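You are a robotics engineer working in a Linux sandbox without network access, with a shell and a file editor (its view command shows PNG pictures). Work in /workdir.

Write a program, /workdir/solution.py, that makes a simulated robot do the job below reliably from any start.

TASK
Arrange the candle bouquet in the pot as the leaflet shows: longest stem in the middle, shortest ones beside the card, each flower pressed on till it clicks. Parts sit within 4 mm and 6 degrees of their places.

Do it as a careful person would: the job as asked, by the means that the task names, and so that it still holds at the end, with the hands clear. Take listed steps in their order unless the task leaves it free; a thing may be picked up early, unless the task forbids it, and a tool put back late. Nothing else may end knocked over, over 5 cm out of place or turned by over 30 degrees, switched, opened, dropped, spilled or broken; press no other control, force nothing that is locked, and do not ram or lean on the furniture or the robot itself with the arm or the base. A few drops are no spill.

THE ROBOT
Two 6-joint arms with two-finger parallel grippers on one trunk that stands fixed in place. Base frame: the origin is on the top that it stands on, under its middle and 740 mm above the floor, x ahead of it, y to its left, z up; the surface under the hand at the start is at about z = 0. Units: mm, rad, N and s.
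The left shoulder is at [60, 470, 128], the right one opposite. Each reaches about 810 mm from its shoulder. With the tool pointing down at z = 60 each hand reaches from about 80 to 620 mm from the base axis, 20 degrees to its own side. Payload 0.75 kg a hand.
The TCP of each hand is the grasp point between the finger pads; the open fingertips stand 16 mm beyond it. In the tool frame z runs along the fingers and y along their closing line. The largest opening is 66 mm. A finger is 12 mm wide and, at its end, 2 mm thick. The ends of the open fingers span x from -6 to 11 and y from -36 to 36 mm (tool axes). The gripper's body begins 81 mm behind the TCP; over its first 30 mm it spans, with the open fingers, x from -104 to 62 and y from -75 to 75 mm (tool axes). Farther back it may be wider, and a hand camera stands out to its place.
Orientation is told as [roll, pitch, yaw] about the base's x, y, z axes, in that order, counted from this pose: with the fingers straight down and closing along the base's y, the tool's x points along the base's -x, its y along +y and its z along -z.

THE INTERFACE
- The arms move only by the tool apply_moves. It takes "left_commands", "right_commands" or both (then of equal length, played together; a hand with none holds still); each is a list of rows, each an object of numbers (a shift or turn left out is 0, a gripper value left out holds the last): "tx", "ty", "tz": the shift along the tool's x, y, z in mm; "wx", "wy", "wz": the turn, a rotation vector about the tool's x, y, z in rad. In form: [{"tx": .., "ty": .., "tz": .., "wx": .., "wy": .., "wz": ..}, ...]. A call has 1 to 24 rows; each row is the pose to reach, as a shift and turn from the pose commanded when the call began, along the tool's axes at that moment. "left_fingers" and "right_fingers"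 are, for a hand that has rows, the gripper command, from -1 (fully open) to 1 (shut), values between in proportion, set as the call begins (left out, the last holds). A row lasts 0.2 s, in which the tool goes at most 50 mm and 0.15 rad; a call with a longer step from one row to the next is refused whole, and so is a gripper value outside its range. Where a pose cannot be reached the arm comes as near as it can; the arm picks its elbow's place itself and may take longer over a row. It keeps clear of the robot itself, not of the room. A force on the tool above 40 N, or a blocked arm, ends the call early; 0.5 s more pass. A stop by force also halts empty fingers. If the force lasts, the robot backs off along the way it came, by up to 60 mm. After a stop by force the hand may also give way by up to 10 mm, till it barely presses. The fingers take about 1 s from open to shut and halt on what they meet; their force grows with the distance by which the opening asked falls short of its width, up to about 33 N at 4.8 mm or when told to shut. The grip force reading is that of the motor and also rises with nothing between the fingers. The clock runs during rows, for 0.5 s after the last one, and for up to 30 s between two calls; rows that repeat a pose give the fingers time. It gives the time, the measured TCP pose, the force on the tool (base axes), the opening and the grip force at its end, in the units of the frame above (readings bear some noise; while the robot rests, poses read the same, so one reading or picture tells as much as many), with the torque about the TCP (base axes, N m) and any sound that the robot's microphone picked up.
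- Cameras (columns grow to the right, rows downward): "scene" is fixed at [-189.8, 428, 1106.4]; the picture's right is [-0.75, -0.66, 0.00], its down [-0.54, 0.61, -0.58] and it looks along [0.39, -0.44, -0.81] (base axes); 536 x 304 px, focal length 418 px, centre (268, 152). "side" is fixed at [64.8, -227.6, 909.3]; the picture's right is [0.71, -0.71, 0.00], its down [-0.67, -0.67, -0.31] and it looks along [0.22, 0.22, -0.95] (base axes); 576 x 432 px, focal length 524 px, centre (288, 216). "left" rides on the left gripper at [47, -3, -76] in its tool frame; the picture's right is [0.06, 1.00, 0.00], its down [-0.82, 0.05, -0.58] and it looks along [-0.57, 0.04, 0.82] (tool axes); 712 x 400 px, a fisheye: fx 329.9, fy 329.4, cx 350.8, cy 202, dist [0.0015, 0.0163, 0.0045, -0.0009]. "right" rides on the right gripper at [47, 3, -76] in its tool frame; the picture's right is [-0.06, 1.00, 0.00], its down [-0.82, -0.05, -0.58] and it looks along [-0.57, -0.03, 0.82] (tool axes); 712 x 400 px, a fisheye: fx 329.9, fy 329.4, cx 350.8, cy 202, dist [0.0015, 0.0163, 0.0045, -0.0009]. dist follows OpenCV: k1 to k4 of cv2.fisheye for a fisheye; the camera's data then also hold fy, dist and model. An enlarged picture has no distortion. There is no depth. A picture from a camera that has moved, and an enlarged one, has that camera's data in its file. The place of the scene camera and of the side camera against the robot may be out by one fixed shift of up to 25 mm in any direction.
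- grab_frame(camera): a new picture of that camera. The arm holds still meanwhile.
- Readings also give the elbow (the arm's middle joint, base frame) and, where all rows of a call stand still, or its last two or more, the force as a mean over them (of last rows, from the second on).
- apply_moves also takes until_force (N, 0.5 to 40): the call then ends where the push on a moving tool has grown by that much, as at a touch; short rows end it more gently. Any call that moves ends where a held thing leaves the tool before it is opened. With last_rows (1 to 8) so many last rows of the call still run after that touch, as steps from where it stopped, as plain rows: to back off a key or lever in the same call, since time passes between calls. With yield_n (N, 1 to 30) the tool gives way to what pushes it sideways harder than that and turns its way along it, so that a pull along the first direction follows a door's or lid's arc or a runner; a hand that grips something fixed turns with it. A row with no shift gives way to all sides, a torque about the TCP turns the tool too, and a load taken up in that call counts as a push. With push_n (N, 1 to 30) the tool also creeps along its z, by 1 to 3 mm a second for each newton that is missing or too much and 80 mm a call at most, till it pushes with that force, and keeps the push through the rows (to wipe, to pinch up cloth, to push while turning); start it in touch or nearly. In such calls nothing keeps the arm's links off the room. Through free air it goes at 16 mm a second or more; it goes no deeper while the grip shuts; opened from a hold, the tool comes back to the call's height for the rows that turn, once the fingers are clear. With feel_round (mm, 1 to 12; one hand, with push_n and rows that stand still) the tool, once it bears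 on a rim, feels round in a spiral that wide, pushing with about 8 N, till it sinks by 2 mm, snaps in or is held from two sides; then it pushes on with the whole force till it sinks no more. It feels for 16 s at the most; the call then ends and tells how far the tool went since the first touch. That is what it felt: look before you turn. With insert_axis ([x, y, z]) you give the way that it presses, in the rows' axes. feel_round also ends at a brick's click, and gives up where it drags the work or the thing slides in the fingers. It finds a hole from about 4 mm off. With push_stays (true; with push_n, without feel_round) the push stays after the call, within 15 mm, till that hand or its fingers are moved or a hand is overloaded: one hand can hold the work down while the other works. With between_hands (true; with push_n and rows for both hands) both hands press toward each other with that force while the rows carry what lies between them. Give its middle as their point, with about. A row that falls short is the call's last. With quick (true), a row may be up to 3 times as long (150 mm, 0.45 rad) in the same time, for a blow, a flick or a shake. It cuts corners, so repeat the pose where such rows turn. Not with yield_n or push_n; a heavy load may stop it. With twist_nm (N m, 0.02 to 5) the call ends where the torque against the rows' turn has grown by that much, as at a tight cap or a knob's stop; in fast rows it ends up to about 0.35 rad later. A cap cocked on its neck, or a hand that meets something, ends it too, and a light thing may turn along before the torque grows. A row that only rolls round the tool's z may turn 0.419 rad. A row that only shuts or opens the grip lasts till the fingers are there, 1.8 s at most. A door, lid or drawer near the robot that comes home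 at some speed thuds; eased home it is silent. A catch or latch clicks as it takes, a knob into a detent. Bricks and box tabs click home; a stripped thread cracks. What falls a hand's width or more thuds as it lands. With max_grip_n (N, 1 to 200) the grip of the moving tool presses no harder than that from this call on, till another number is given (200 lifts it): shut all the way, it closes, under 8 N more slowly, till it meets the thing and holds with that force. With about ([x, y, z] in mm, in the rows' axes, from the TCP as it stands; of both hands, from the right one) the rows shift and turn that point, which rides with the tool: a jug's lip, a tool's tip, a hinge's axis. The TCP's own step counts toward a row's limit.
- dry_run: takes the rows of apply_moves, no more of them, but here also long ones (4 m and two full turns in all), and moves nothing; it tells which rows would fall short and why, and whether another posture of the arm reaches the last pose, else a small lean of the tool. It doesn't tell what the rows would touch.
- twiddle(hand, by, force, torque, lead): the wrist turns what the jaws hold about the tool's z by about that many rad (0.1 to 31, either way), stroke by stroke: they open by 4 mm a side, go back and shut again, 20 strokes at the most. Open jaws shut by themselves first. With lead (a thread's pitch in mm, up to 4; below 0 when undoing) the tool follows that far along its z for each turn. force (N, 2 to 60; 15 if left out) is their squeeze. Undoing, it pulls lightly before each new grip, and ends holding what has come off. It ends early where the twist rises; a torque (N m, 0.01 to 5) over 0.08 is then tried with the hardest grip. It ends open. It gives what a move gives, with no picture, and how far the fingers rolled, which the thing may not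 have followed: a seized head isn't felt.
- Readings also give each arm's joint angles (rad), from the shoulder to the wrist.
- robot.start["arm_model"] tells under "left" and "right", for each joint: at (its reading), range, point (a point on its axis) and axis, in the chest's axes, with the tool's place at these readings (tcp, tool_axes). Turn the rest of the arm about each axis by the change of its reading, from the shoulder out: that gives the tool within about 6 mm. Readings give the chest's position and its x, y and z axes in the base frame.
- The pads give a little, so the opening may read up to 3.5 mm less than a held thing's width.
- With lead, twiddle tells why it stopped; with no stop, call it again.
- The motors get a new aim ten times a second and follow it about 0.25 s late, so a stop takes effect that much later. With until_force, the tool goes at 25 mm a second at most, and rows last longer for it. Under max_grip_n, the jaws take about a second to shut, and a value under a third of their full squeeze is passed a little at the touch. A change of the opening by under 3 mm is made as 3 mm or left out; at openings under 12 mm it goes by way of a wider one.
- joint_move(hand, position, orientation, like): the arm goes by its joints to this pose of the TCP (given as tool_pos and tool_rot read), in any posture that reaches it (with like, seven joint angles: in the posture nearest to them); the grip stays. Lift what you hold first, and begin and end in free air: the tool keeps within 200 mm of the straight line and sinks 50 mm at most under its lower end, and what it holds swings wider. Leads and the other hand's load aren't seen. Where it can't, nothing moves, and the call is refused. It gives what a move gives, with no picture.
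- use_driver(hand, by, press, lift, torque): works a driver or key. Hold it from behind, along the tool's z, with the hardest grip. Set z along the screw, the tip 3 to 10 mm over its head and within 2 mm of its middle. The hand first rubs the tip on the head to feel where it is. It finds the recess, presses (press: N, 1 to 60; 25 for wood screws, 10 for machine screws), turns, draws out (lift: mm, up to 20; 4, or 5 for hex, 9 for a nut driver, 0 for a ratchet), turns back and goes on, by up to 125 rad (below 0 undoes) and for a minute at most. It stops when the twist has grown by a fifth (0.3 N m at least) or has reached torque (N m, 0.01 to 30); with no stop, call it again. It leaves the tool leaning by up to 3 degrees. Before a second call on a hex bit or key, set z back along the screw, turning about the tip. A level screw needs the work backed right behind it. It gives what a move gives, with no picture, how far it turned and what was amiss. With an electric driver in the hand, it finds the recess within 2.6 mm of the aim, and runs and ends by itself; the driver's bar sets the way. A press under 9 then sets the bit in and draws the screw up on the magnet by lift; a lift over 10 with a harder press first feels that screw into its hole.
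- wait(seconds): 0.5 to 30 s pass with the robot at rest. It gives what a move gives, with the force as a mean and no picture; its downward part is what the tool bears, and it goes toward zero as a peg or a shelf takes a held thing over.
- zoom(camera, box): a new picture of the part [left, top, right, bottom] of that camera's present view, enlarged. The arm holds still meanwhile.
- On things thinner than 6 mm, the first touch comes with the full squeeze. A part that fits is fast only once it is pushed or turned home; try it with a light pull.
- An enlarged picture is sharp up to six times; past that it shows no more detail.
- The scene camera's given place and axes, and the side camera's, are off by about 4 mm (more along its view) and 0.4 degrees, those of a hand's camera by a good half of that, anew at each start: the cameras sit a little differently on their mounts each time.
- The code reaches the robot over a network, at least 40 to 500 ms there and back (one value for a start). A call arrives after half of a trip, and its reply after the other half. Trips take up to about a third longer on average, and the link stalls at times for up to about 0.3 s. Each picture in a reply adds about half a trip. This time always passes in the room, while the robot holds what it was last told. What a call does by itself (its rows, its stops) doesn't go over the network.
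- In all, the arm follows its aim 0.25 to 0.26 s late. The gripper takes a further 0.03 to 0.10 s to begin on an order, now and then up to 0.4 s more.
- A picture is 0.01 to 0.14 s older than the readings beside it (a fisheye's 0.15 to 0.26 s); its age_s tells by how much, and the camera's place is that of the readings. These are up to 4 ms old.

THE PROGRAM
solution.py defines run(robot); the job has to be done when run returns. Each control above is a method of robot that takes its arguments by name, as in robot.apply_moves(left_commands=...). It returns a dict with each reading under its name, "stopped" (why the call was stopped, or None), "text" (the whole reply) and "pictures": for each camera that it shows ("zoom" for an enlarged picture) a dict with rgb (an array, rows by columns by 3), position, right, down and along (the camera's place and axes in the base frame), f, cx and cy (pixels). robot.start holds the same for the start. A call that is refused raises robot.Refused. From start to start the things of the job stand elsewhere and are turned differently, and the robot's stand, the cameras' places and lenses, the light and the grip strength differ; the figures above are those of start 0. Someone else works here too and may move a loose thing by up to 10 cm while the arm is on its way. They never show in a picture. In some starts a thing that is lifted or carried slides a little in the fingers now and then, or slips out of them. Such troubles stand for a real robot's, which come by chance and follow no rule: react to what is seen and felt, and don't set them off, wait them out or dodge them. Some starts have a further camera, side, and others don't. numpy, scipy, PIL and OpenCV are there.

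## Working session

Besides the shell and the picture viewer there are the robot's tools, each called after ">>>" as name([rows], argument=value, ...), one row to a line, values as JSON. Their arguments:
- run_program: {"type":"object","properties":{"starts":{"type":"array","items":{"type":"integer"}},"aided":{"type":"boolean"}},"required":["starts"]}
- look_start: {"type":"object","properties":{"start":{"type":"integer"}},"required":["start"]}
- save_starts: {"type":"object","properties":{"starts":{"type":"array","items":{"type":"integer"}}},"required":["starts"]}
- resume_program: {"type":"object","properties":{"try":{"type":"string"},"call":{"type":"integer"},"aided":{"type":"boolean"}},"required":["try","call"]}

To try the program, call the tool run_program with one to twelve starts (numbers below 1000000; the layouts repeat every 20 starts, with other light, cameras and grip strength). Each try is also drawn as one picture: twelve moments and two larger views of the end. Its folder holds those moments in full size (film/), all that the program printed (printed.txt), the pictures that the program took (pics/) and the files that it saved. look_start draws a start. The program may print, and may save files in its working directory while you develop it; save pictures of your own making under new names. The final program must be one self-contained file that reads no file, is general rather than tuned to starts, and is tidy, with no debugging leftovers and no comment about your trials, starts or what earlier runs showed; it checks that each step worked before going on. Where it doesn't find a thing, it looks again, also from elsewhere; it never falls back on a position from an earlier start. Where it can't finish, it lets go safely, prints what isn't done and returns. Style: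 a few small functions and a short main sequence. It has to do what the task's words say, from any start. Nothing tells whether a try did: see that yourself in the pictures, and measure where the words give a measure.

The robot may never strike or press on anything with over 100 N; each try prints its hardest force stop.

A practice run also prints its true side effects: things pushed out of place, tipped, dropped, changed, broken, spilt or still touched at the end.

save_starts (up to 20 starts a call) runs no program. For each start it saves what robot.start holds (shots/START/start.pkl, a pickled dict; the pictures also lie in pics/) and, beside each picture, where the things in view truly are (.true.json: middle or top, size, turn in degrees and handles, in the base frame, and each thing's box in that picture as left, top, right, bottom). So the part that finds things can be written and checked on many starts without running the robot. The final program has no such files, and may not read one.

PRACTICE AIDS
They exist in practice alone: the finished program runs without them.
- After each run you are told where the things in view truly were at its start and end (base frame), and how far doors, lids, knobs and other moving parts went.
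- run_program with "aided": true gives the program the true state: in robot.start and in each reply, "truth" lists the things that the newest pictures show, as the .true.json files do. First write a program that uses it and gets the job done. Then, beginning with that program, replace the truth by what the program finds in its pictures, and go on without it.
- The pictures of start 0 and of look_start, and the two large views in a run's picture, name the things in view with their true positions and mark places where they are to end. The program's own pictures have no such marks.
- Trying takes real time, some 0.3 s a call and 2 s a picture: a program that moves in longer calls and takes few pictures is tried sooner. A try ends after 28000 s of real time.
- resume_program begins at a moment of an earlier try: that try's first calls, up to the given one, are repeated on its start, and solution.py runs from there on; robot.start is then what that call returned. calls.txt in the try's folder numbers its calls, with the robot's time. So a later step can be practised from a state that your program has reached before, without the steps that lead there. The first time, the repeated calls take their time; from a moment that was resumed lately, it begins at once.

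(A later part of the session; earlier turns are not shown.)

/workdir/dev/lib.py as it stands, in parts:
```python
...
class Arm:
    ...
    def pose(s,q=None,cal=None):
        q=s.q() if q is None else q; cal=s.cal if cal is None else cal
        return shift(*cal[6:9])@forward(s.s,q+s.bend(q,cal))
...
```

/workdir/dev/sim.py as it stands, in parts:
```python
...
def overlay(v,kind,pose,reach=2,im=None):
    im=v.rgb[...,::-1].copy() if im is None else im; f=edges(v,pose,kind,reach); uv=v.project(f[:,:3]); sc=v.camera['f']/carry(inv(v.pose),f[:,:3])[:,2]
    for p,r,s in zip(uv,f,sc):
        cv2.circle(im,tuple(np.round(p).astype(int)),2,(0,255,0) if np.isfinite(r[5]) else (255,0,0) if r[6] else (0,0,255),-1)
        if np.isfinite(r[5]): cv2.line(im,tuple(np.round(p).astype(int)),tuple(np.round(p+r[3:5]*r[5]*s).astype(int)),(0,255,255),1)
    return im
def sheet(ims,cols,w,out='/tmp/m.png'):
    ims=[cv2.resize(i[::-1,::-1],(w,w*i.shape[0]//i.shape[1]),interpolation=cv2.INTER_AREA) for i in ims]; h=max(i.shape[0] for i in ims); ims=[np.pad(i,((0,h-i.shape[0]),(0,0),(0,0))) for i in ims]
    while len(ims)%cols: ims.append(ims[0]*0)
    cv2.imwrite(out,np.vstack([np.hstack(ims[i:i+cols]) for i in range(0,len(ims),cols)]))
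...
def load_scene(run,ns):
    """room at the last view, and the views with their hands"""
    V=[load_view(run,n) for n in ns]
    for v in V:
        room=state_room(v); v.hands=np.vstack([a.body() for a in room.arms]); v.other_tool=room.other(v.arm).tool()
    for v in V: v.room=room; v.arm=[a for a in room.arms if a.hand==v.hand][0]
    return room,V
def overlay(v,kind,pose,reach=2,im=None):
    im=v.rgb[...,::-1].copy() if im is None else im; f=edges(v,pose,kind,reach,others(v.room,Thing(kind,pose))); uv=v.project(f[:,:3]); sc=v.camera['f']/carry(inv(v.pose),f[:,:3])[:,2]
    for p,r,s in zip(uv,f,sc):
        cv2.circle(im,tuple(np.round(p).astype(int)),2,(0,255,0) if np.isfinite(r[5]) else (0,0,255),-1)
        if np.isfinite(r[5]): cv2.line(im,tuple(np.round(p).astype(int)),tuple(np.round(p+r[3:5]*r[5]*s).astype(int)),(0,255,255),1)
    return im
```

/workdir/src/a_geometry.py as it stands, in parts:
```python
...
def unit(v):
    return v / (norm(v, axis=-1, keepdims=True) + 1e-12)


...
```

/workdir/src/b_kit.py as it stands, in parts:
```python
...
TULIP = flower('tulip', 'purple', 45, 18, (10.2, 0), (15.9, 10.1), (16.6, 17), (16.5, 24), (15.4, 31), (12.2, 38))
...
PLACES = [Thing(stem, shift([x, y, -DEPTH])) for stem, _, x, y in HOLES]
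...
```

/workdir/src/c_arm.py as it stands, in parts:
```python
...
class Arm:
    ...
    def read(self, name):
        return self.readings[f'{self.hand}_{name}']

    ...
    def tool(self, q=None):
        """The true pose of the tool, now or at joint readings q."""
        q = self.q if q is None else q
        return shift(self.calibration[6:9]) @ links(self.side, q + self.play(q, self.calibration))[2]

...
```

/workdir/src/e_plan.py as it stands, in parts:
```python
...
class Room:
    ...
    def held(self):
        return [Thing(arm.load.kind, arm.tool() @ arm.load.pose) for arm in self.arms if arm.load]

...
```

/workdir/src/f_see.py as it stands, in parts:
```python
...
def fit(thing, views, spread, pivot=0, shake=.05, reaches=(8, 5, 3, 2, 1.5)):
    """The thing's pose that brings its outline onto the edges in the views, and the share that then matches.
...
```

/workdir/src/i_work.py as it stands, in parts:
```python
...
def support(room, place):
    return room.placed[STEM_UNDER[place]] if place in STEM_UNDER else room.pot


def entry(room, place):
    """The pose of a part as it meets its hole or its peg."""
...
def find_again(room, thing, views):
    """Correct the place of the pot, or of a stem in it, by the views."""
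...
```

>>> run_program(starts=[24,38,22,35,27], aided=true)

```text
start 24: the program ran to its end; ended at 1821 s after 1183 calls; force stops 0; side effects: none; picture: runs/022_start24/film.png
truly, at the start (base frame, mm): terracotta pot middle [393.0, 26.0, 38.0], turned -2.0 degrees; long flower stem middle [329.0, 227.0, 86.0], turned -85.0 degrees; medium flower stem middle [334.0, 169.0, 67.0], turned -85.0 degrees; medium flower stem middle [270.0, 219.0, 67.0], turned -85.0 degrees; short flower stem middle [275.0, 163.0, 48.0], turned -85.0 degrees; short flower stem middle [210.0, 213.0, 48.0], turned -85.0 degrees; greeting pick middle [215.0, 158.0, 38.0], turned -85.0 degrees; pink peony candle middle [363.0, -189.0, 20.0], turned -78.0 degrees; purple tulip candle middle [230.0, 17.0, 17.0], turned 158.0 degrees; purple tulip candle middle [302.0, -117.0, 17.0], turned -98.0 degrees; yellow rose candle middle [224.0, -137.0, 19.0], turned 164.0 degrees; yellow rose candle middle [40.0, -100.0, 19.0], turned 99.0 degrees; stem block middle [272.0, 191.0, 14.0], turned -85.0 degrees; yellow wax layer middle [320.0, 390.0, 8.0], turned -90.0 degrees; pink wax layer middle [405.0, 390.0, 7.0], turned -90.0 degrees; brass-footed wick middle [230.0, 375.0, 45.0], turned -90.0 degrees
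truly, at the end (base frame, mm): terracotta pot middle [393.0, 26.0, 38.0], turned -2.0 degrees; long flower stem middle [393.0, 30.0, 125.0], turned -47.0 degrees; medium flower stem middle [428.0, 57.0, 106.0], turned -64.0 degrees; medium flower stem middle [360.0, 59.0, 106.0], turned 46.0 degrees; short flower stem middle [355.0, 7.0, 87.0], turned 32.0 degrees; short flower stem middle [431.0, 5.0, 87.0], turned -92.0 degrees; greeting pick middle [392.0, -21.0, 77.0], turned -2.0 degrees; pink peony candle middle [394.0, 30.0, 215.0], turned -108.0 degrees; purple tulip candle middle [428.0, 57.0, 180.0], turned 58.0 degrees; purple tulip candle middle [360.0, 59.0, 180.0], turned 158.0 degrees; yellow rose candle middle [431.0, 5.0, 139.0], turned -97.0 degrees; yellow rose candle middle [355.0, 7.0, 139.0], turned -8.0 degrees; yellow wax layer middle [320.0, 390.0, 8.0], turned -90.0 degrees; brass-footed wick middle [230.0, 375.0, 45.0], turned -90.0 degrees; brass-footed wick middle [230.0, 445.0, 45.0], turned -90.0 degrees; pink wax layer middle [405.0, 390.0, 7.0], turned -90.0 degrees
Trouble: stopped in row 2 (left hand): it sank and bears again, or is held from two sides; the commanded pose is now the measured one.
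The bouquet is finished.

start 38: the program ran to its end; ended at 1887 s after 1149 calls; force stops 0; side effects: none; picture: runs/022_start38/film.png
truly, at the start (base frame, mm): terracotta pot middle [389.0, 21.0, 38.0], turned -2.0 degrees; long flower stem middle [472.0, 191.0, 86.0], turned -90.0 degrees; medium flower stem middle [472.0, 132.0, 67.0], turned -90.0 degrees; medium flower stem middle [412.0, 189.0, 67.0], turned -90.0 degrees; short flower stem middle [412.0, 133.0, 48.0], turned -90.0 degrees; short flower stem middle [352.0, 189.0, 48.0], turned -90.0 degrees; greeting pick middle [352.0, 133.0, 38.0], turned -90.0 degrees; pink peony candle middle [409.0, -107.0, 20.0], turned -70.0 degrees; purple tulip candle middle [332.0, -138.0, 17.0], turned -36.0 degrees; purple tulip candle middle [394.0, -210.0, 17.0], turned -54.0 degrees; yellow rose candle middle [236.0, -92.0, 19.0], turned -89.0 degrees; yellow rose candle middle [309.0, -222.0, 19.0], turned 16.0 degrees; stem block middle [412.0, 161.0, 14.0], turned -90.0 degrees; brass-footed wick middle [280.0, 375.0, 45.0], turned -90.0 degrees; yellow wax layer middle [370.0, 390.0, 8.0], turned -90.0 degrees; leaflet middle [623.0, 85.0, 133.0], turned -94.0 degrees
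truly, at the end (base frame, mm): terracotta pot middle [389.0, 21.0, 38.0], turned -2.0 degrees; long flower stem middle [389.0, 25.0, 125.0], turned -86.0 degrees; medium flower stem middle [356.0, 54.0, 106.0], turned 29.0 degrees; medium flower stem middle [424.0, 52.0, 106.0], turned 151.0 degrees; short flower stem middle [350.0, 1.0, 87.0], turned 32.0 degrees; short flower stem middle [427.0, -1.0, 87.0], turned 33.0 degrees; greeting pick middle [388.0, -26.0, 77.0], turned -1.0 degrees; pink peony candle middle [389.0, 25.0, 215.0], turned -108.0 degrees; purple tulip candle middle [424.0, 52.0, 180.0], turned 60.0 degrees; purple tulip candle middle [356.0, 54.0, 180.0], turned 172.0 degrees; yellow rose candle middle [350.0, 1.0, 139.0], turned -170.0 degrees; yellow rose candle middle [427.0, -1.0, 139.0], turned 9.0 degrees; brass-footed wick middle [280.0, 375.0, 45.0], turned -90.0 degrees; brass-footed wick middle [280.0, 445.0, 45.0], turned -90.0 degrees; yellow wax layer middle [370.0, 390.0, 8.0], turned -90.0 degrees; pink wax layer middle [455.0, 390.0, 7.0], turned -90.0 degrees
The bouquet is finished.

start 22: the program ran to its end; ended at 1906 s after 1118 calls; force stops 0; side effects: none; picture: runs/022_start22/film.png
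truly, at the start (base frame, mm): terracotta pot middle [368.0, 17.0, 38.0], turned -88.0 degrees; long flower stem middle [392.0, 231.0, 86.0], turned -86.0 degrees; medium flower stem middle [396.0, 173.0, 67.0], turned -86.0 degrees; medium flower stem middle [332.0, 225.0, 67.0], turned -86.0 degrees; short flower stem middle [336.0, 169.0, 48.0], turned -86.0 degrees; short flower stem middle [272.0, 220.0, 48.0], turned -86.0 degrees; greeting pick middle [276.0, 164.0, 38.0], turned -86.0 degrees; pink peony candle middle [433.0, -97.0, 20.0], turned -68.0 degrees; purple tulip candle middle [321.0, -122.0, 17.0], turned -49.0 degrees; purple tulip candle middle [359.0, -191.0, 17.0], turned 172.0 degrees; yellow rose candle middle [172.0, -59.0, 19.0], turned 50.0 degrees; yellow rose candle middle [324.0, -257.0, 19.0], turned 22.0 degrees; stem block middle [334.0, 197.0, 14.0], turned -86.0 degrees; brass-footed wick middle [280.0, 375.0, 45.0], turned -90.0 degrees; yellow wax layer middle [370.0, 390.0, 8.0], turned -90.0 degrees; brass-footed wick middle [280.0, 445.0, 45.0], turned -90.0 degrees
truly, at the end (base frame, mm): terracotta pot middle [368.0, 17.0, 38.0], turned -88.0 degrees; long flower stem middle [373.0, 17.0, 125.0], turned -80.0 degrees; medium flower stem middle [401.0, -16.0, 106.0], turned -75.0 degrees; medium flower stem middle [399.0, 51.0, 106.0], turned -49.0 degrees; short flower stem middle [347.0, 54.0, 87.0], turned 53.0 degrees; short flower stem middle [349.0, -22.0, 87.0], turned -109.0 degrees; greeting pick middle [322.0, 16.0, 77.0], turned -88.0 degrees; pink peony candle middle [374.0, 16.0, 215.0], turned -39.0 degrees; purple tulip candle middle [399.0, 51.0, 180.0], turned 73.0 degrees; purple tulip candle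 middle [401.0, -16.0, 180.0], turned -66.0 degrees; yellow rose candle middle [349.0, -22.0, 139.0], turned 79.0 degrees; yellow rose candle middle [347.0, 54.0, 139.0], turned 46.0 degrees; brass-footed wick middle [280.0, 375.0, 45.0], turned -90.0 degrees; brass-footed wick middle [280.0, 445.0, 45.0], turned -90.0 degrees; yellow wax layer middle [370.0, 390.0, 8.0], turned -90.0 degrees; pink wax layer middle [455.0, 390.0, 7.0], turned -90.0 degrees
The bouquet is finished.

start 35: the program ran to its end; ended at 2174 s after 1383 calls; force stops 0; side effects: none; picture: runs/022_start35/film.png
truly, at the start (base frame, mm): terracotta pot middle [448.0, 10.0, 38.0], turned 97.0 degrees; long flower stem middle [299.0, 83.0, 86.0], turned -84.0 degrees; medium flower stem middle [306.0, 25.0, 67.0], turned -84.0 degrees; medium flower stem middle [240.0, 74.0, 67.0], turned -84.0 degrees; short flower stem middle [246.0, 18.0, 48.0], turned -84.0 degrees; short flower stem middle [180.0, 68.0, 48.0], turned -84.0 degrees; greeting pick middle [186.0, 12.0, 38.0], turned -84.0 degrees; pink peony candle middle [480.0, -142.0, 20.0], turned 143.0 degrees; purple tulip candle middle [396.0, -118.0, 23.0], turned -116.0 degrees; purple tulip candle middle [354.0, -208.0, 17.0], turned 162.0 degrees; yellow rose candle middle [272.0, -152.0, 19.0], turned 40.0 degrees; yellow rose candle middle [168.0, -232.0, 19.0], turned -75.0 degrees; stem block middle [243.0, 46.0, 14.0], turned -84.0 degrees; leaflet middle [644.0, 42.0, 133.0], turned -92.0 degrees; brass-footed wick middle [280.0, 375.0, 45.0], turned -90.0 degrees; yellow wax layer middle [370.0, 390.0, 8.0], turned -90.0 degrees
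truly, at the end (base frame, mm): terracotta pot middle [448.0, 10.0, 38.0], turned 97.0 degrees; long flower stem middle [444.0, 9.0, 125.0], turned 57.0 degrees; medium flower stem middle [421.0, -28.0, 106.0], turned -95.0 degrees; medium flower stem middle [412.0, 40.0, 106.0], turned 42.0 degrees; short flower stem middle [472.0, -26.0, 87.0], turned -136.0 degrees; short flower stem middle [463.0, 50.0, 87.0], turned -173.0 degrees; greeting pick middle [494.0, 15.0, 77.0], turned -83.0 degrees; pink peony candle middle [444.0, 9.0, 215.0], turned 95.0 degrees; purple tulip candle middle [421.0, -28.0, 180.0], turned -42.0 degrees; purple tulip candle middle [412.0, 40.0, 180.0], turned 165.0 degrees; yellow rose candle middle [463.0, 50.0, 139.0], turned -24.0 degrees; yellow rose candle middle [472.0, -26.0, 139.0], turned -74.0 degrees; brass-footed wick middle [280.0, 375.0, 45.0], turned -90.0 degrees; brass-footed wick middle [280.0, 445.0, 45.0], turned -90.0 degrees; yellow wax layer middle [370.0, 390.0, 8.0], turned -90.0 degrees; pink wax layer middle [455.0, 390.0, 7.0], turned -90.0 degrees
Trouble: the medium stem does not go into its hole.
Trouble: stopped in row 2 (left hand): it sank and bears again, or is held from two sides; the commanded pose is now the measured one.
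Trouble: the tulip does not go onto its peg.
Trouble: the tulip does not go onto its peg.
Trouble: the rose is not where it was.
The bouquet is finished.

start 27: the program ran to its end; ended at 1786 s after 1161 calls; force stops 0; side effects: none; picture: runs/022_start27/film.png
truly, at the start (base frame, mm): terracotta pot middle [345.0, -12.0, 38.0], turned -87.0 degrees; long flower stem middle [424.0, 195.0, 86.0], turned -86.0 degrees; medium flower stem middle [428.0, 137.0, 67.0], turned -86.0 degrees; medium flower stem middle [364.0, 189.0, 67.0], turned -86.0 degrees; short flower stem middle [368.0, 133.0, 48.0], turned -86.0 degrees; short flower stem middle [304.0, 184.0, 48.0], turned -86.0 degrees; greeting pick middle [308.0, 128.0, 38.0], turned -86.0 degrees; pink peony candle middle [387.0, -156.0, 20.0], turned -35.0 degrees; purple tulip candle middle [211.0, -109.0, 23.0], turned -81.0 degrees; purple tulip candle middle [373.0, -233.0, 17.0], turned 80.0 degrees; yellow rose candle middle [147.0, -121.0, 19.0], turned -157.0 degrees; yellow rose candle middle [175.0, -202.0, 19.0], turned 121.0 degrees; stem block middle [366.0, 161.0, 14.0], turned -86.0 degrees; leaflet middle [571.0, -30.0, 133.0], turned -90.0 degrees; brass-footed wick middle [230.0, 325.0, 45.0], turned -90.0 degrees; yellow wax layer middle [320.0, 340.0, 8.0], turned -90.0 degrees
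truly, at the end (base frame, mm): terracotta pot middle [345.0, -12.0, 38.0], turned -87.0 degrees; long flower stem middle [349.0, -12.0, 125.0], turned -81.0 degrees; medium flower stem middle [379.0, -44.0, 106.0], turned -38.0 degrees; medium flower stem middle [375.0, 23.0, 106.0], turned 153.0 degrees; short flower stem middle [322.0, 25.0, 87.0], turned 12.0 degrees; short flower stem middle [327.0, -51.0, 87.0], turned -147.0 degrees; greeting pick middle [299.0, -14.0, 77.0], turned -87.0 degrees; pink peony candle middle [349.0, -12.0, 215.0], turned -72.0 degrees; purple tulip candle middle [375.0, 23.0, 180.0], turned -84.0 degrees; purple tulip candle middle [379.0, -44.0, 180.0], turned -50.0 degrees; yellow rose candle middle [322.0, 25.0, 139.0], turned -62.0 degrees; yellow rose candle middle [327.0, -51.0, 139.0], turned 156.0 degrees; brass-footed wick middle [230.0, 395.0, 45.0], turned -90.0 degrees; yellow wax layer middle [320.0, 340.0, 8.0], turned -90.0 degrees; brass-footed wick middle [230.0, 325.0, 45.0], turned -90.0 degrees; pink wax layer middle [405.0, 340.0, 7.0], turned -90.0 degrees
The bouquet is finished.
```

```bash
cd /workdir; cp -r src old/src_d; for s in 24 38 22 27; do echo "== $s"; ./lg 022_start$s | grep -E "TROUBLE|STRAIGHT|FEEL|RELAY|END|CHECK 5" | cut -c1-120; done; ./lg 022_start35 | grep -v "snap"
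```

```text
== 24
322 TROUBLE stopped in row 2 (left hand): it sank and bears again, or is held from two sides; the commanded pose is now 
335 TROUBLE no free way for the right arm ['arrange', 'survey', 'sweep', 'turn_to', 'travel']
421 PLAN greet[218.1 155.5 35.7 y97 t5.2](215 158 38 y-84 t0) left merit 3.5 tilt 60 z 62 w 42 10 RELAY [ 137.9 -167.1 4
504 PLAN greet[218.1 155.5 35.7 y97 t5.2](214 156 38 y-84 t0) left merit 3.7 tilt 60 z 56 w 42 10 RELAY [270. -12.7 4. ]
674 CHECK 5 1.3 [ 0.7 0.1 -1.1] true 1.0 t0
1041 PLAN greet[217.5 153.8 37.1 y96 t2.8](214 157 38 y-84 t0) left merit 3.5 tilt 60 z 56 w 42 10 RELAY [ 297. -115.9 4
1168 CHECK 5 1.1 [ 0.5 -0.4 -0.9] true 1.0 t0
1183 END 11
== 38
335 PLAN greet[357.1 136.1 34.9 y89 t1.4](350 134 38 y-90 t0) left merit 3.5 tilt 75 z 59 w 42 10 RELAY [206. 126.2 4. ]
347 PLAN short[355.5 191.6 46.4 y-113 t0.4](350 190 48 y-90 t0) left merit 2.6 tilt 70 z 45 w 7 3 RELAY [182.2 80.2 5.5]
389 PLAN greet[357.1 136.1 34.9 y89 t1.4](350 133 38 y-90 t0) left merit 3.5 tilt 75 z 59 w 42 10 RELAY [157.5 85. 4. ]
461 PLAN greet[357.1 136.1 34.9 y89 t1.4](350 133 38 y-90 t0) left merit 3.3 tilt 60 z 62 w 42 10 RELAY [ 300.7 -109.6 4
621 CHECK 5 1.3 [-0.6 -0. -1.1] true 1.1 t0
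994 PLAN greet[354.9 135.0 36.3 y90 t0.5](350 134 38 y-90 t0) left merit 3.5 tilt 60 z 62 w 42 10 RELAY [287.6 135.7 4. 
1134 CHECK 5 1.3 [-0.2 -0.3 -1.3] true 0.5 t0
1149 END 11
== 22
586 CHECK 5 3.1 [ 2.9 0.1 -0.9] true 3.3 t1
1057 CHECK 5 5.0 [ 4.6 1.6 -1.1] true 5.1 t2
1073 # STRAIGHTEN peony [4.1 1.4 0. ]
1101 CHECK 5 3.2 [ 2.9 -0.2 -1.2] true 2.4 t1
1118 END 11
== 27
575 CHECK 5 4.5 [-2.6 -3.5 -0.8] true 4.7 t2
1052 CHECK 5 5.1 [-2.3 -4.4 -1.3] true 4.7 t2
1069 # STRAIGHTEN peony [-2.1 -4. 0. ]
1099 CHECK 5 5.4 [-1.2 -5.1 -1.2] true 5.3 t2
1115 # STRAIGHTEN peony [-1.6 -5.5 0. ]
1144 CHECK 5 1.6 [-0.1 -1.2 -1.1] true 0.5 t0
1161 END 11
134 PLAN long [298.4 81.6 83.7 y-3 t2.1](299 83 86 y-84 t2) left merit 7.8 tilt 45 z 105 w 7 0 
192 CHECK 0 2.5 [ 1.9 0.5 -1.5] true 1.1 t2
205 PLAN mediu[304.0 24.0 64.8 y3 t1.0](306 25 67 y-84 t0) right merit 8.8 tilt 45 z 69 w 7 2 
247 # FEEL [421. -26. 136.9]
247 TROUBLE the medium stem does not go into its hole ['attempt', 'arrange', 'work', 'deliver', 'set_in']
280 TROUBLE no free way for the left arm ['arrange', 'survey', 'sweep', 'turn_to', 'travel']
328 CHECK 2 1.5 [ 0.1 0.1 -1.5] true 0.5 t0
340 PLAN mediu[239.3 75.2 64.4 y-120 t1.1](240 74 67 y-84 t0) left merit 7.4 tilt 45 z 69 w 7 1 
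385 # apply_moves stopped in row 2 (left hand): it sank and bears again, or is held from two sides; the commanded pose is now the 
385 TROUBLE stopped in row 2 (left hand): it sank and bears again, or is held from two sides; the commanded pose is now the measur
397 TROUBLE no free way for the right arm ['arrange', 'survey', 'sweep', 'turn_to', 'travel']
473 CHECK 1 1.3 [-0.1 -0.1 -1.3] true 1.4 t0
473 PLAN greet[185.7 13.2 32.4 y96 t4.8](187 12 38 y-84 t0) right merit -56.8 tilt 40 z 57 w 42 10 RELAY [ 300.8 -222.8 4. ]
486 PLAN greet[185.2 13.4 35.9 y96 t0.2](187 12 38 y-84 t0) right merit 7.3 tilt 60 z 61 w 4 10 
554 CHECK 10 0.6 [ 0.6 -0. 0.1] true 0.7 t1
566 PLAN short[247.1 20.6 46.2 y2 t0.6](249 21 48 y-84 t0) right merit 7.1 tilt 45 z 43 w 7 4 
629 CHECK 4 1.0 [-0.9 -0.3 -0.3] true 0.9 t0
641 PLAN short[182.3 71.0 46.3 y-2 t0.3](184 70 48 y-84 t0) left merit 4.2 tilt 45 z 45 w 7 3 
703 CHECK 3 0.5 [ 0.1 0.1 -0.5] true 0.3 t0
715 PLAN peony[477.7 -144.3 19.5 y-5 t0.0](480 -142 20 y143 t0) right merit 7.9 tilt 40 z 26 w 47 5 
799 CHECK 5 1.3 [ 0.1 0.3 -1.2] true 0.7 t0
815 PLAN tulip[351.2 -209.4 16.6 y-18 t89.9](354 -208 17 y162 t90) right merit 2.4 tilt 90 z 14 w 33 6 
866 TROUBLE the tulip does not go onto its peg ['attempt', 'arrange', 'work', 'deliver', 'press_on']
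899 TROUBLE no free way for the left arm ['arrange', 'survey', 'sweep', 'turn_to', 'travel']
934 TROUBLE the tulip does not go onto its peg ['attempt', 'arrange', 'work', 'deliver', 'press_on']
968 TROUBLE no free way for the left arm ['arrange', 'survey', 'sweep', 'turn_to', 'travel']
1033 CHECK 6 2.5 [-0.3 2.1 -1.2] true 1.7 t1
1046 PLAN tulip[394.1 -119.5 22.5 y1 t0.0](396 -118 23 y-116 t0) right merit 8.3 tilt 30 z 25 w 33 7 
1125 CHECK 7 1.3 [-0.1 0.4 -1.2] true 0.7 t0
1131 TROUBLE the rose is not where it was ['attempt', 'arrange', 'work', 'inspect', 'watch']
1182 PLAN rose[269.6 -152.8 18.5 y-1 t0.0](272 -152 19 y40 t0) left merit 7.4 tilt 40 z 19 w 38 8 
1272 CHECK 8 0.3 [-0. 0.1 0.2] true 1.0 t0
1283 PLAN rose[260.4 -255.6 18.5 y1 t0.0](263 -254 19 y-79 t0) right merit 6.8 tilt 60 z 23 w 38 9 
1360 CHECK 9 1.0 [-0.3 -0. 0.9] true 1.0 t0
1367 CHECK 5 1.2 [ 0.1 0.5 -1.1] true 0.7 t0
1374 CHECK 6 1.3 [-0.5 0.7 -1. ] true 0.5 t0
1382 CHECK 7 1.0 [-0.2 0.1 -1. ] true 0.9 t0
1383 END 11
```

```bash
cd /workdir && f(){ ./lg $1 $2 $3 | grep -v "best\|calib" | cut -c1-135; }; grep -m1 surveyed runs/022_start35/log.txt | cut -c1-90;  f 022_start35 228 247; echo; f 022_start35 366 385; echo; f 022_start35 838 866; echo; f 022_start35 915 934;  echo; grep -m1 surveyed runs/022_start24/log.txt | cut -c1-90; f 022_start24 303 322
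```

```text
 122    172s surveyed pot[445.9 7.8 75.0 y97 t0.0](448 10 38 y97 t0) far 518 left 163 0 cp
234 measure [231, 234] mediu[418.2 -31.3 164.9 y96 t1.1](421 -28 166 y171 t0) m0.64 d [-3.1 -0.4 0.5 0.4 1.4 0. ]
234 measure [231, 234] mediu[418.2 -31.4 164.8 y97 t1.4](421 -28 166 y171 t0) m0.64 d [-3.4 -0.2 0.4 0.6 1.7 0.1]
234 corr 3.4
235 settle [ 0.2 0.4 -0.4] [0.7, 0.7, 3.6]
241 measure [238, 241] mediu[417.4 -30.0 140.0 y96 t0.3](420 -27 141 y171 t1) m0.62 d [-0.6 0.5 -0.1 0.2 0.3 -0. ]
241 measure [238, 241] mediu[417.4 -30.0 140.0 y96 t0.3](420 -27 141 y171 t1) m0.62 d [-0.6 0.6 -0.2 0.2 0.4 -0.1]
241 corr 0.7
242 settle [-0.5 0.4 -0.3] [-1.0, -1.1, 2.0]
246 lower [ 2.4 0.9 20.4] [1.6, 5.0, 12.8] gap 5.8
247 # FEEL [421. -26. 136.9]
247 TROUBLE the medium stem does not go into its hole ['attempt', 'arrange', 'work', 'deliver', 'set_in']

370 measure [366, 370] mediu[408.5 39.5 164.7 y97 t0.6](410 40 166 y53 t1) m0.66 d [ 3. 0.7 0.1 -0.6 -0.7 0.1]
370 measure [366, 370] mediu[408.4 39.5 164.7 y97 t0.6](410 40 166 y53 t1) m0.66 d [ 3.1 0.6 0.1 -0.6 -0.7 0.1]
370 corr 2.2
371 settle [-0.5 0.5 -0.4] [-0.3, -1.9, 3.7]
378 measure [375, 378] mediu[408.2 39.2 140.7 y97 t0.7](410 39 142 y53 t0) m0.79 d [ 0.8 0.4 0.6 0. -0.6 -0. ]
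378 measure [375, 378] mediu[408.2 39.1 140.8 y97 t0.8](410 39 142 y53 t0) m0.79 d [ 0.7 0.4 0.6 0. -0.7 -0.3]
378 corr 1.1
379 settle [-0. -0.3 -0.3] [-0.2, -1.3, 3.8]
384 lower [ 0.4 -1.8 20.6] [0.4, -4.6, 12.5] gap 5.3
385 # apply_moves stopped in row 2 (left hand): it sank and bears again, or is held from two sides; the commanded pose is now the measu
385 TROUBLE stopped in row 2 (left hand): it sank and bears again, or is held from two sides; the commanded pose is now the measured on

846 find_again [843, 846] mediu[409.3 35.6 104.7 y97 t0.1](412 39 106 y43 t0) m0.78 d [-1.2 0.9 0. -0. 0.1 0. ]
846 measure [843, 846] tulip[410.8 36.3 214.5 y97 t0.5](412 38 215 y165 t0) m0.92 d [-0.1 -1.6 -0.1 0. 0. -0. ]
846 measure [843, 846] tulip[411.7 38.1 214.2 y97 t2.0](412 38 215 y165 t0) m0.96 d [ 0.9 -2.4 -0.4 0.7 1.7 0.1]
846 corr 2.6
849 settle [ 0.3 0.3 -2.7] [0.6, -3.0, 2.1]
855 find_again [852, 855] mediu[408.9 34.9 104.5 y97 t0.1](412 39 106 y43 t0) m0.88 d [-0.6 0.4 -0.2 0. 0. 0. ]
855 measure [852, 855] tulip[409.8 36.6 191.4 y97 t0.5](410 38 192 y165 t0) m0.88 d [ 0.7 -0.6 0. 0. 0. -0. ]
855 measure [852, 855] tulip[409.9 36.8 191.4 y97 t0.9](410 38 192 y165 t0) m0.88 d [ 0.6 -0.7 0. -0.1 0.6 -0. ]
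855 corr 1.6
858 settle [-0.2 0.2 -1.1] [0.9, 1.0, 2.2]
866 lower [-0.4 0.1 7.1] [1.2, 5.8, 12.2] gap 32.2
866 TROUBLE the tulip does not go onto its peg ['attempt', 'arrange', 'work', 'deliver', 'press_on']

917 settle [-0.9 1.2 -3.5] [0.3, 3.5, 1.7]
923 find_again [920, 923] mediu[409.2 34.6 104.3 y97 t0.1](412 39 106 y43 t0) m0.90 d [-1. 0.4 -0.2 -0.1 0.1 -0. ]
923 measure [920, 923] tulip[409.0 36.4 189.5 y97 t0.5](410 39 190 y165 t1) m0.83 d [-0.2 -0.3 -0.1 0. 0. 0. ]
923 measure [920, 923] tulip[408.9 35.9 189.5 y97 t1.7](410 39 190 y165 t1) m0.85 d [-0.8 0.4 -0.1 1.2 0.5 0.1]
923 corr 1.1
925 settle [-0.2 -0.1 -1.1] [-1.6, -8.4, 1.9]
934 lower [ 0.2 -0.2 7. ] [1.4, 9.0, 13.2] gap 32.2
934 TROUBLE the tulip does not go onto its peg ['attempt', 'arrange', 'work', 'deliver', 'press_on']

 119    162s surveyed pot[397.4 22.5 75.0 y-2 t0.0](393 26 38 y-2 t0) far 467 left 309 0 c
306 measure [303, 306] mediu[361.0 59.4 163.3 y-2 t1.5](357 62 164 y49 t1) m0.66 d [-3.2 2.9 0.4 1. 1.2 -0. ]
306 measure [303, 306] mediu[361.0 59.5 163.2 y-2 t1.6](357 62 164 y49 t1) m0.65 d [-3.3 3.1 0.3 1. 1.2 0.1]
306 corr 4.3
307 settle [-0. 0.1 -1. ] [0.3, -0.4, 3.0]
313 measure [310, 313] mediu[362.8 57.5 139.8 y-2 t0.8](359 59 141 y49 t1) m0.58 d [-1.1 1.6 -0.7 0.4 0.4 0.1]
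313 measure [310, 313] mediu[362.4 58.5 139.5 y-1 t0.7](359 59 141 y49 t1) m0.57 d [-1.4 2.3 -1. 0.1 0.2 0.2]
313 corr 2.0
316 settle [-0.3 -0.1 -1. ] [0.3, -0.9, 2.7]
321 lower [ 1.7 -0.6 20.2] [-1.8, 4.5, 12.1] gap 5.7
322 # apply_moves stopped in row 2 (left hand): it sank and bears again, or is held from two sides; the commanded pose is now the measu
322 TROUBLE stopped in row 2 (left hand): it sank and bears again, or is held from two sides; the commanded pose is now the measured on
```

```bash
cd /workdir && cat > /tmp/a.py <<'E'
exec(open('/workdir/dev/sim.py').read())
ims=[]
for ns in ([852,855],[920,923]):
    room,V=load_scene('022_start35',ns); arm=[a for a in room.arms if a.load][0]; place=PLACES[6]; under=support(room,place)
    find_again(room,under,V)
    for v in V: im=overlay(v,under.kind,under.pose); v.im=im; v.pose=arm.tool()@inv(v.other_tool)@v.pose
    (load,)=room.held(); p,m=fit(load,V,[3,3,.003,.05],inv(arm.load.pose)[2,3],reaches=(5,8,5,3,2,1.5))
    print(m,p[:3,3],entry(room,place)[:3,3],[unit(p[:3,3]-v.pose[:3,3])*100 for v in V],[norm(p[:3,3]-v.pose[:3,3]) for v in V])
    ims+=[overlay(v,TULIP,p,im=v.im) for v in V]
sheet(ims,2,600)
E
python3 /tmp/a.py
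```

```text
0.8798676254523438 [409.6  36.3 168.9] [408.8  35.  165.5] [array([-52.6, -84.8,   6.7]), array([-60.3, -78.3, -15.3])] [np.float64(166.13881057608543), np.float64(212.5843448393608)]
0.8225950660339159 [408.9  36.3 167.1] [409.1  34.7 165.3] [array([-47.7, -87.7,   5.1]), array([-65.3, -75.2,  -9.2])] [np.float64(190.281809476852), np.float64(176.2981447246385)]
```

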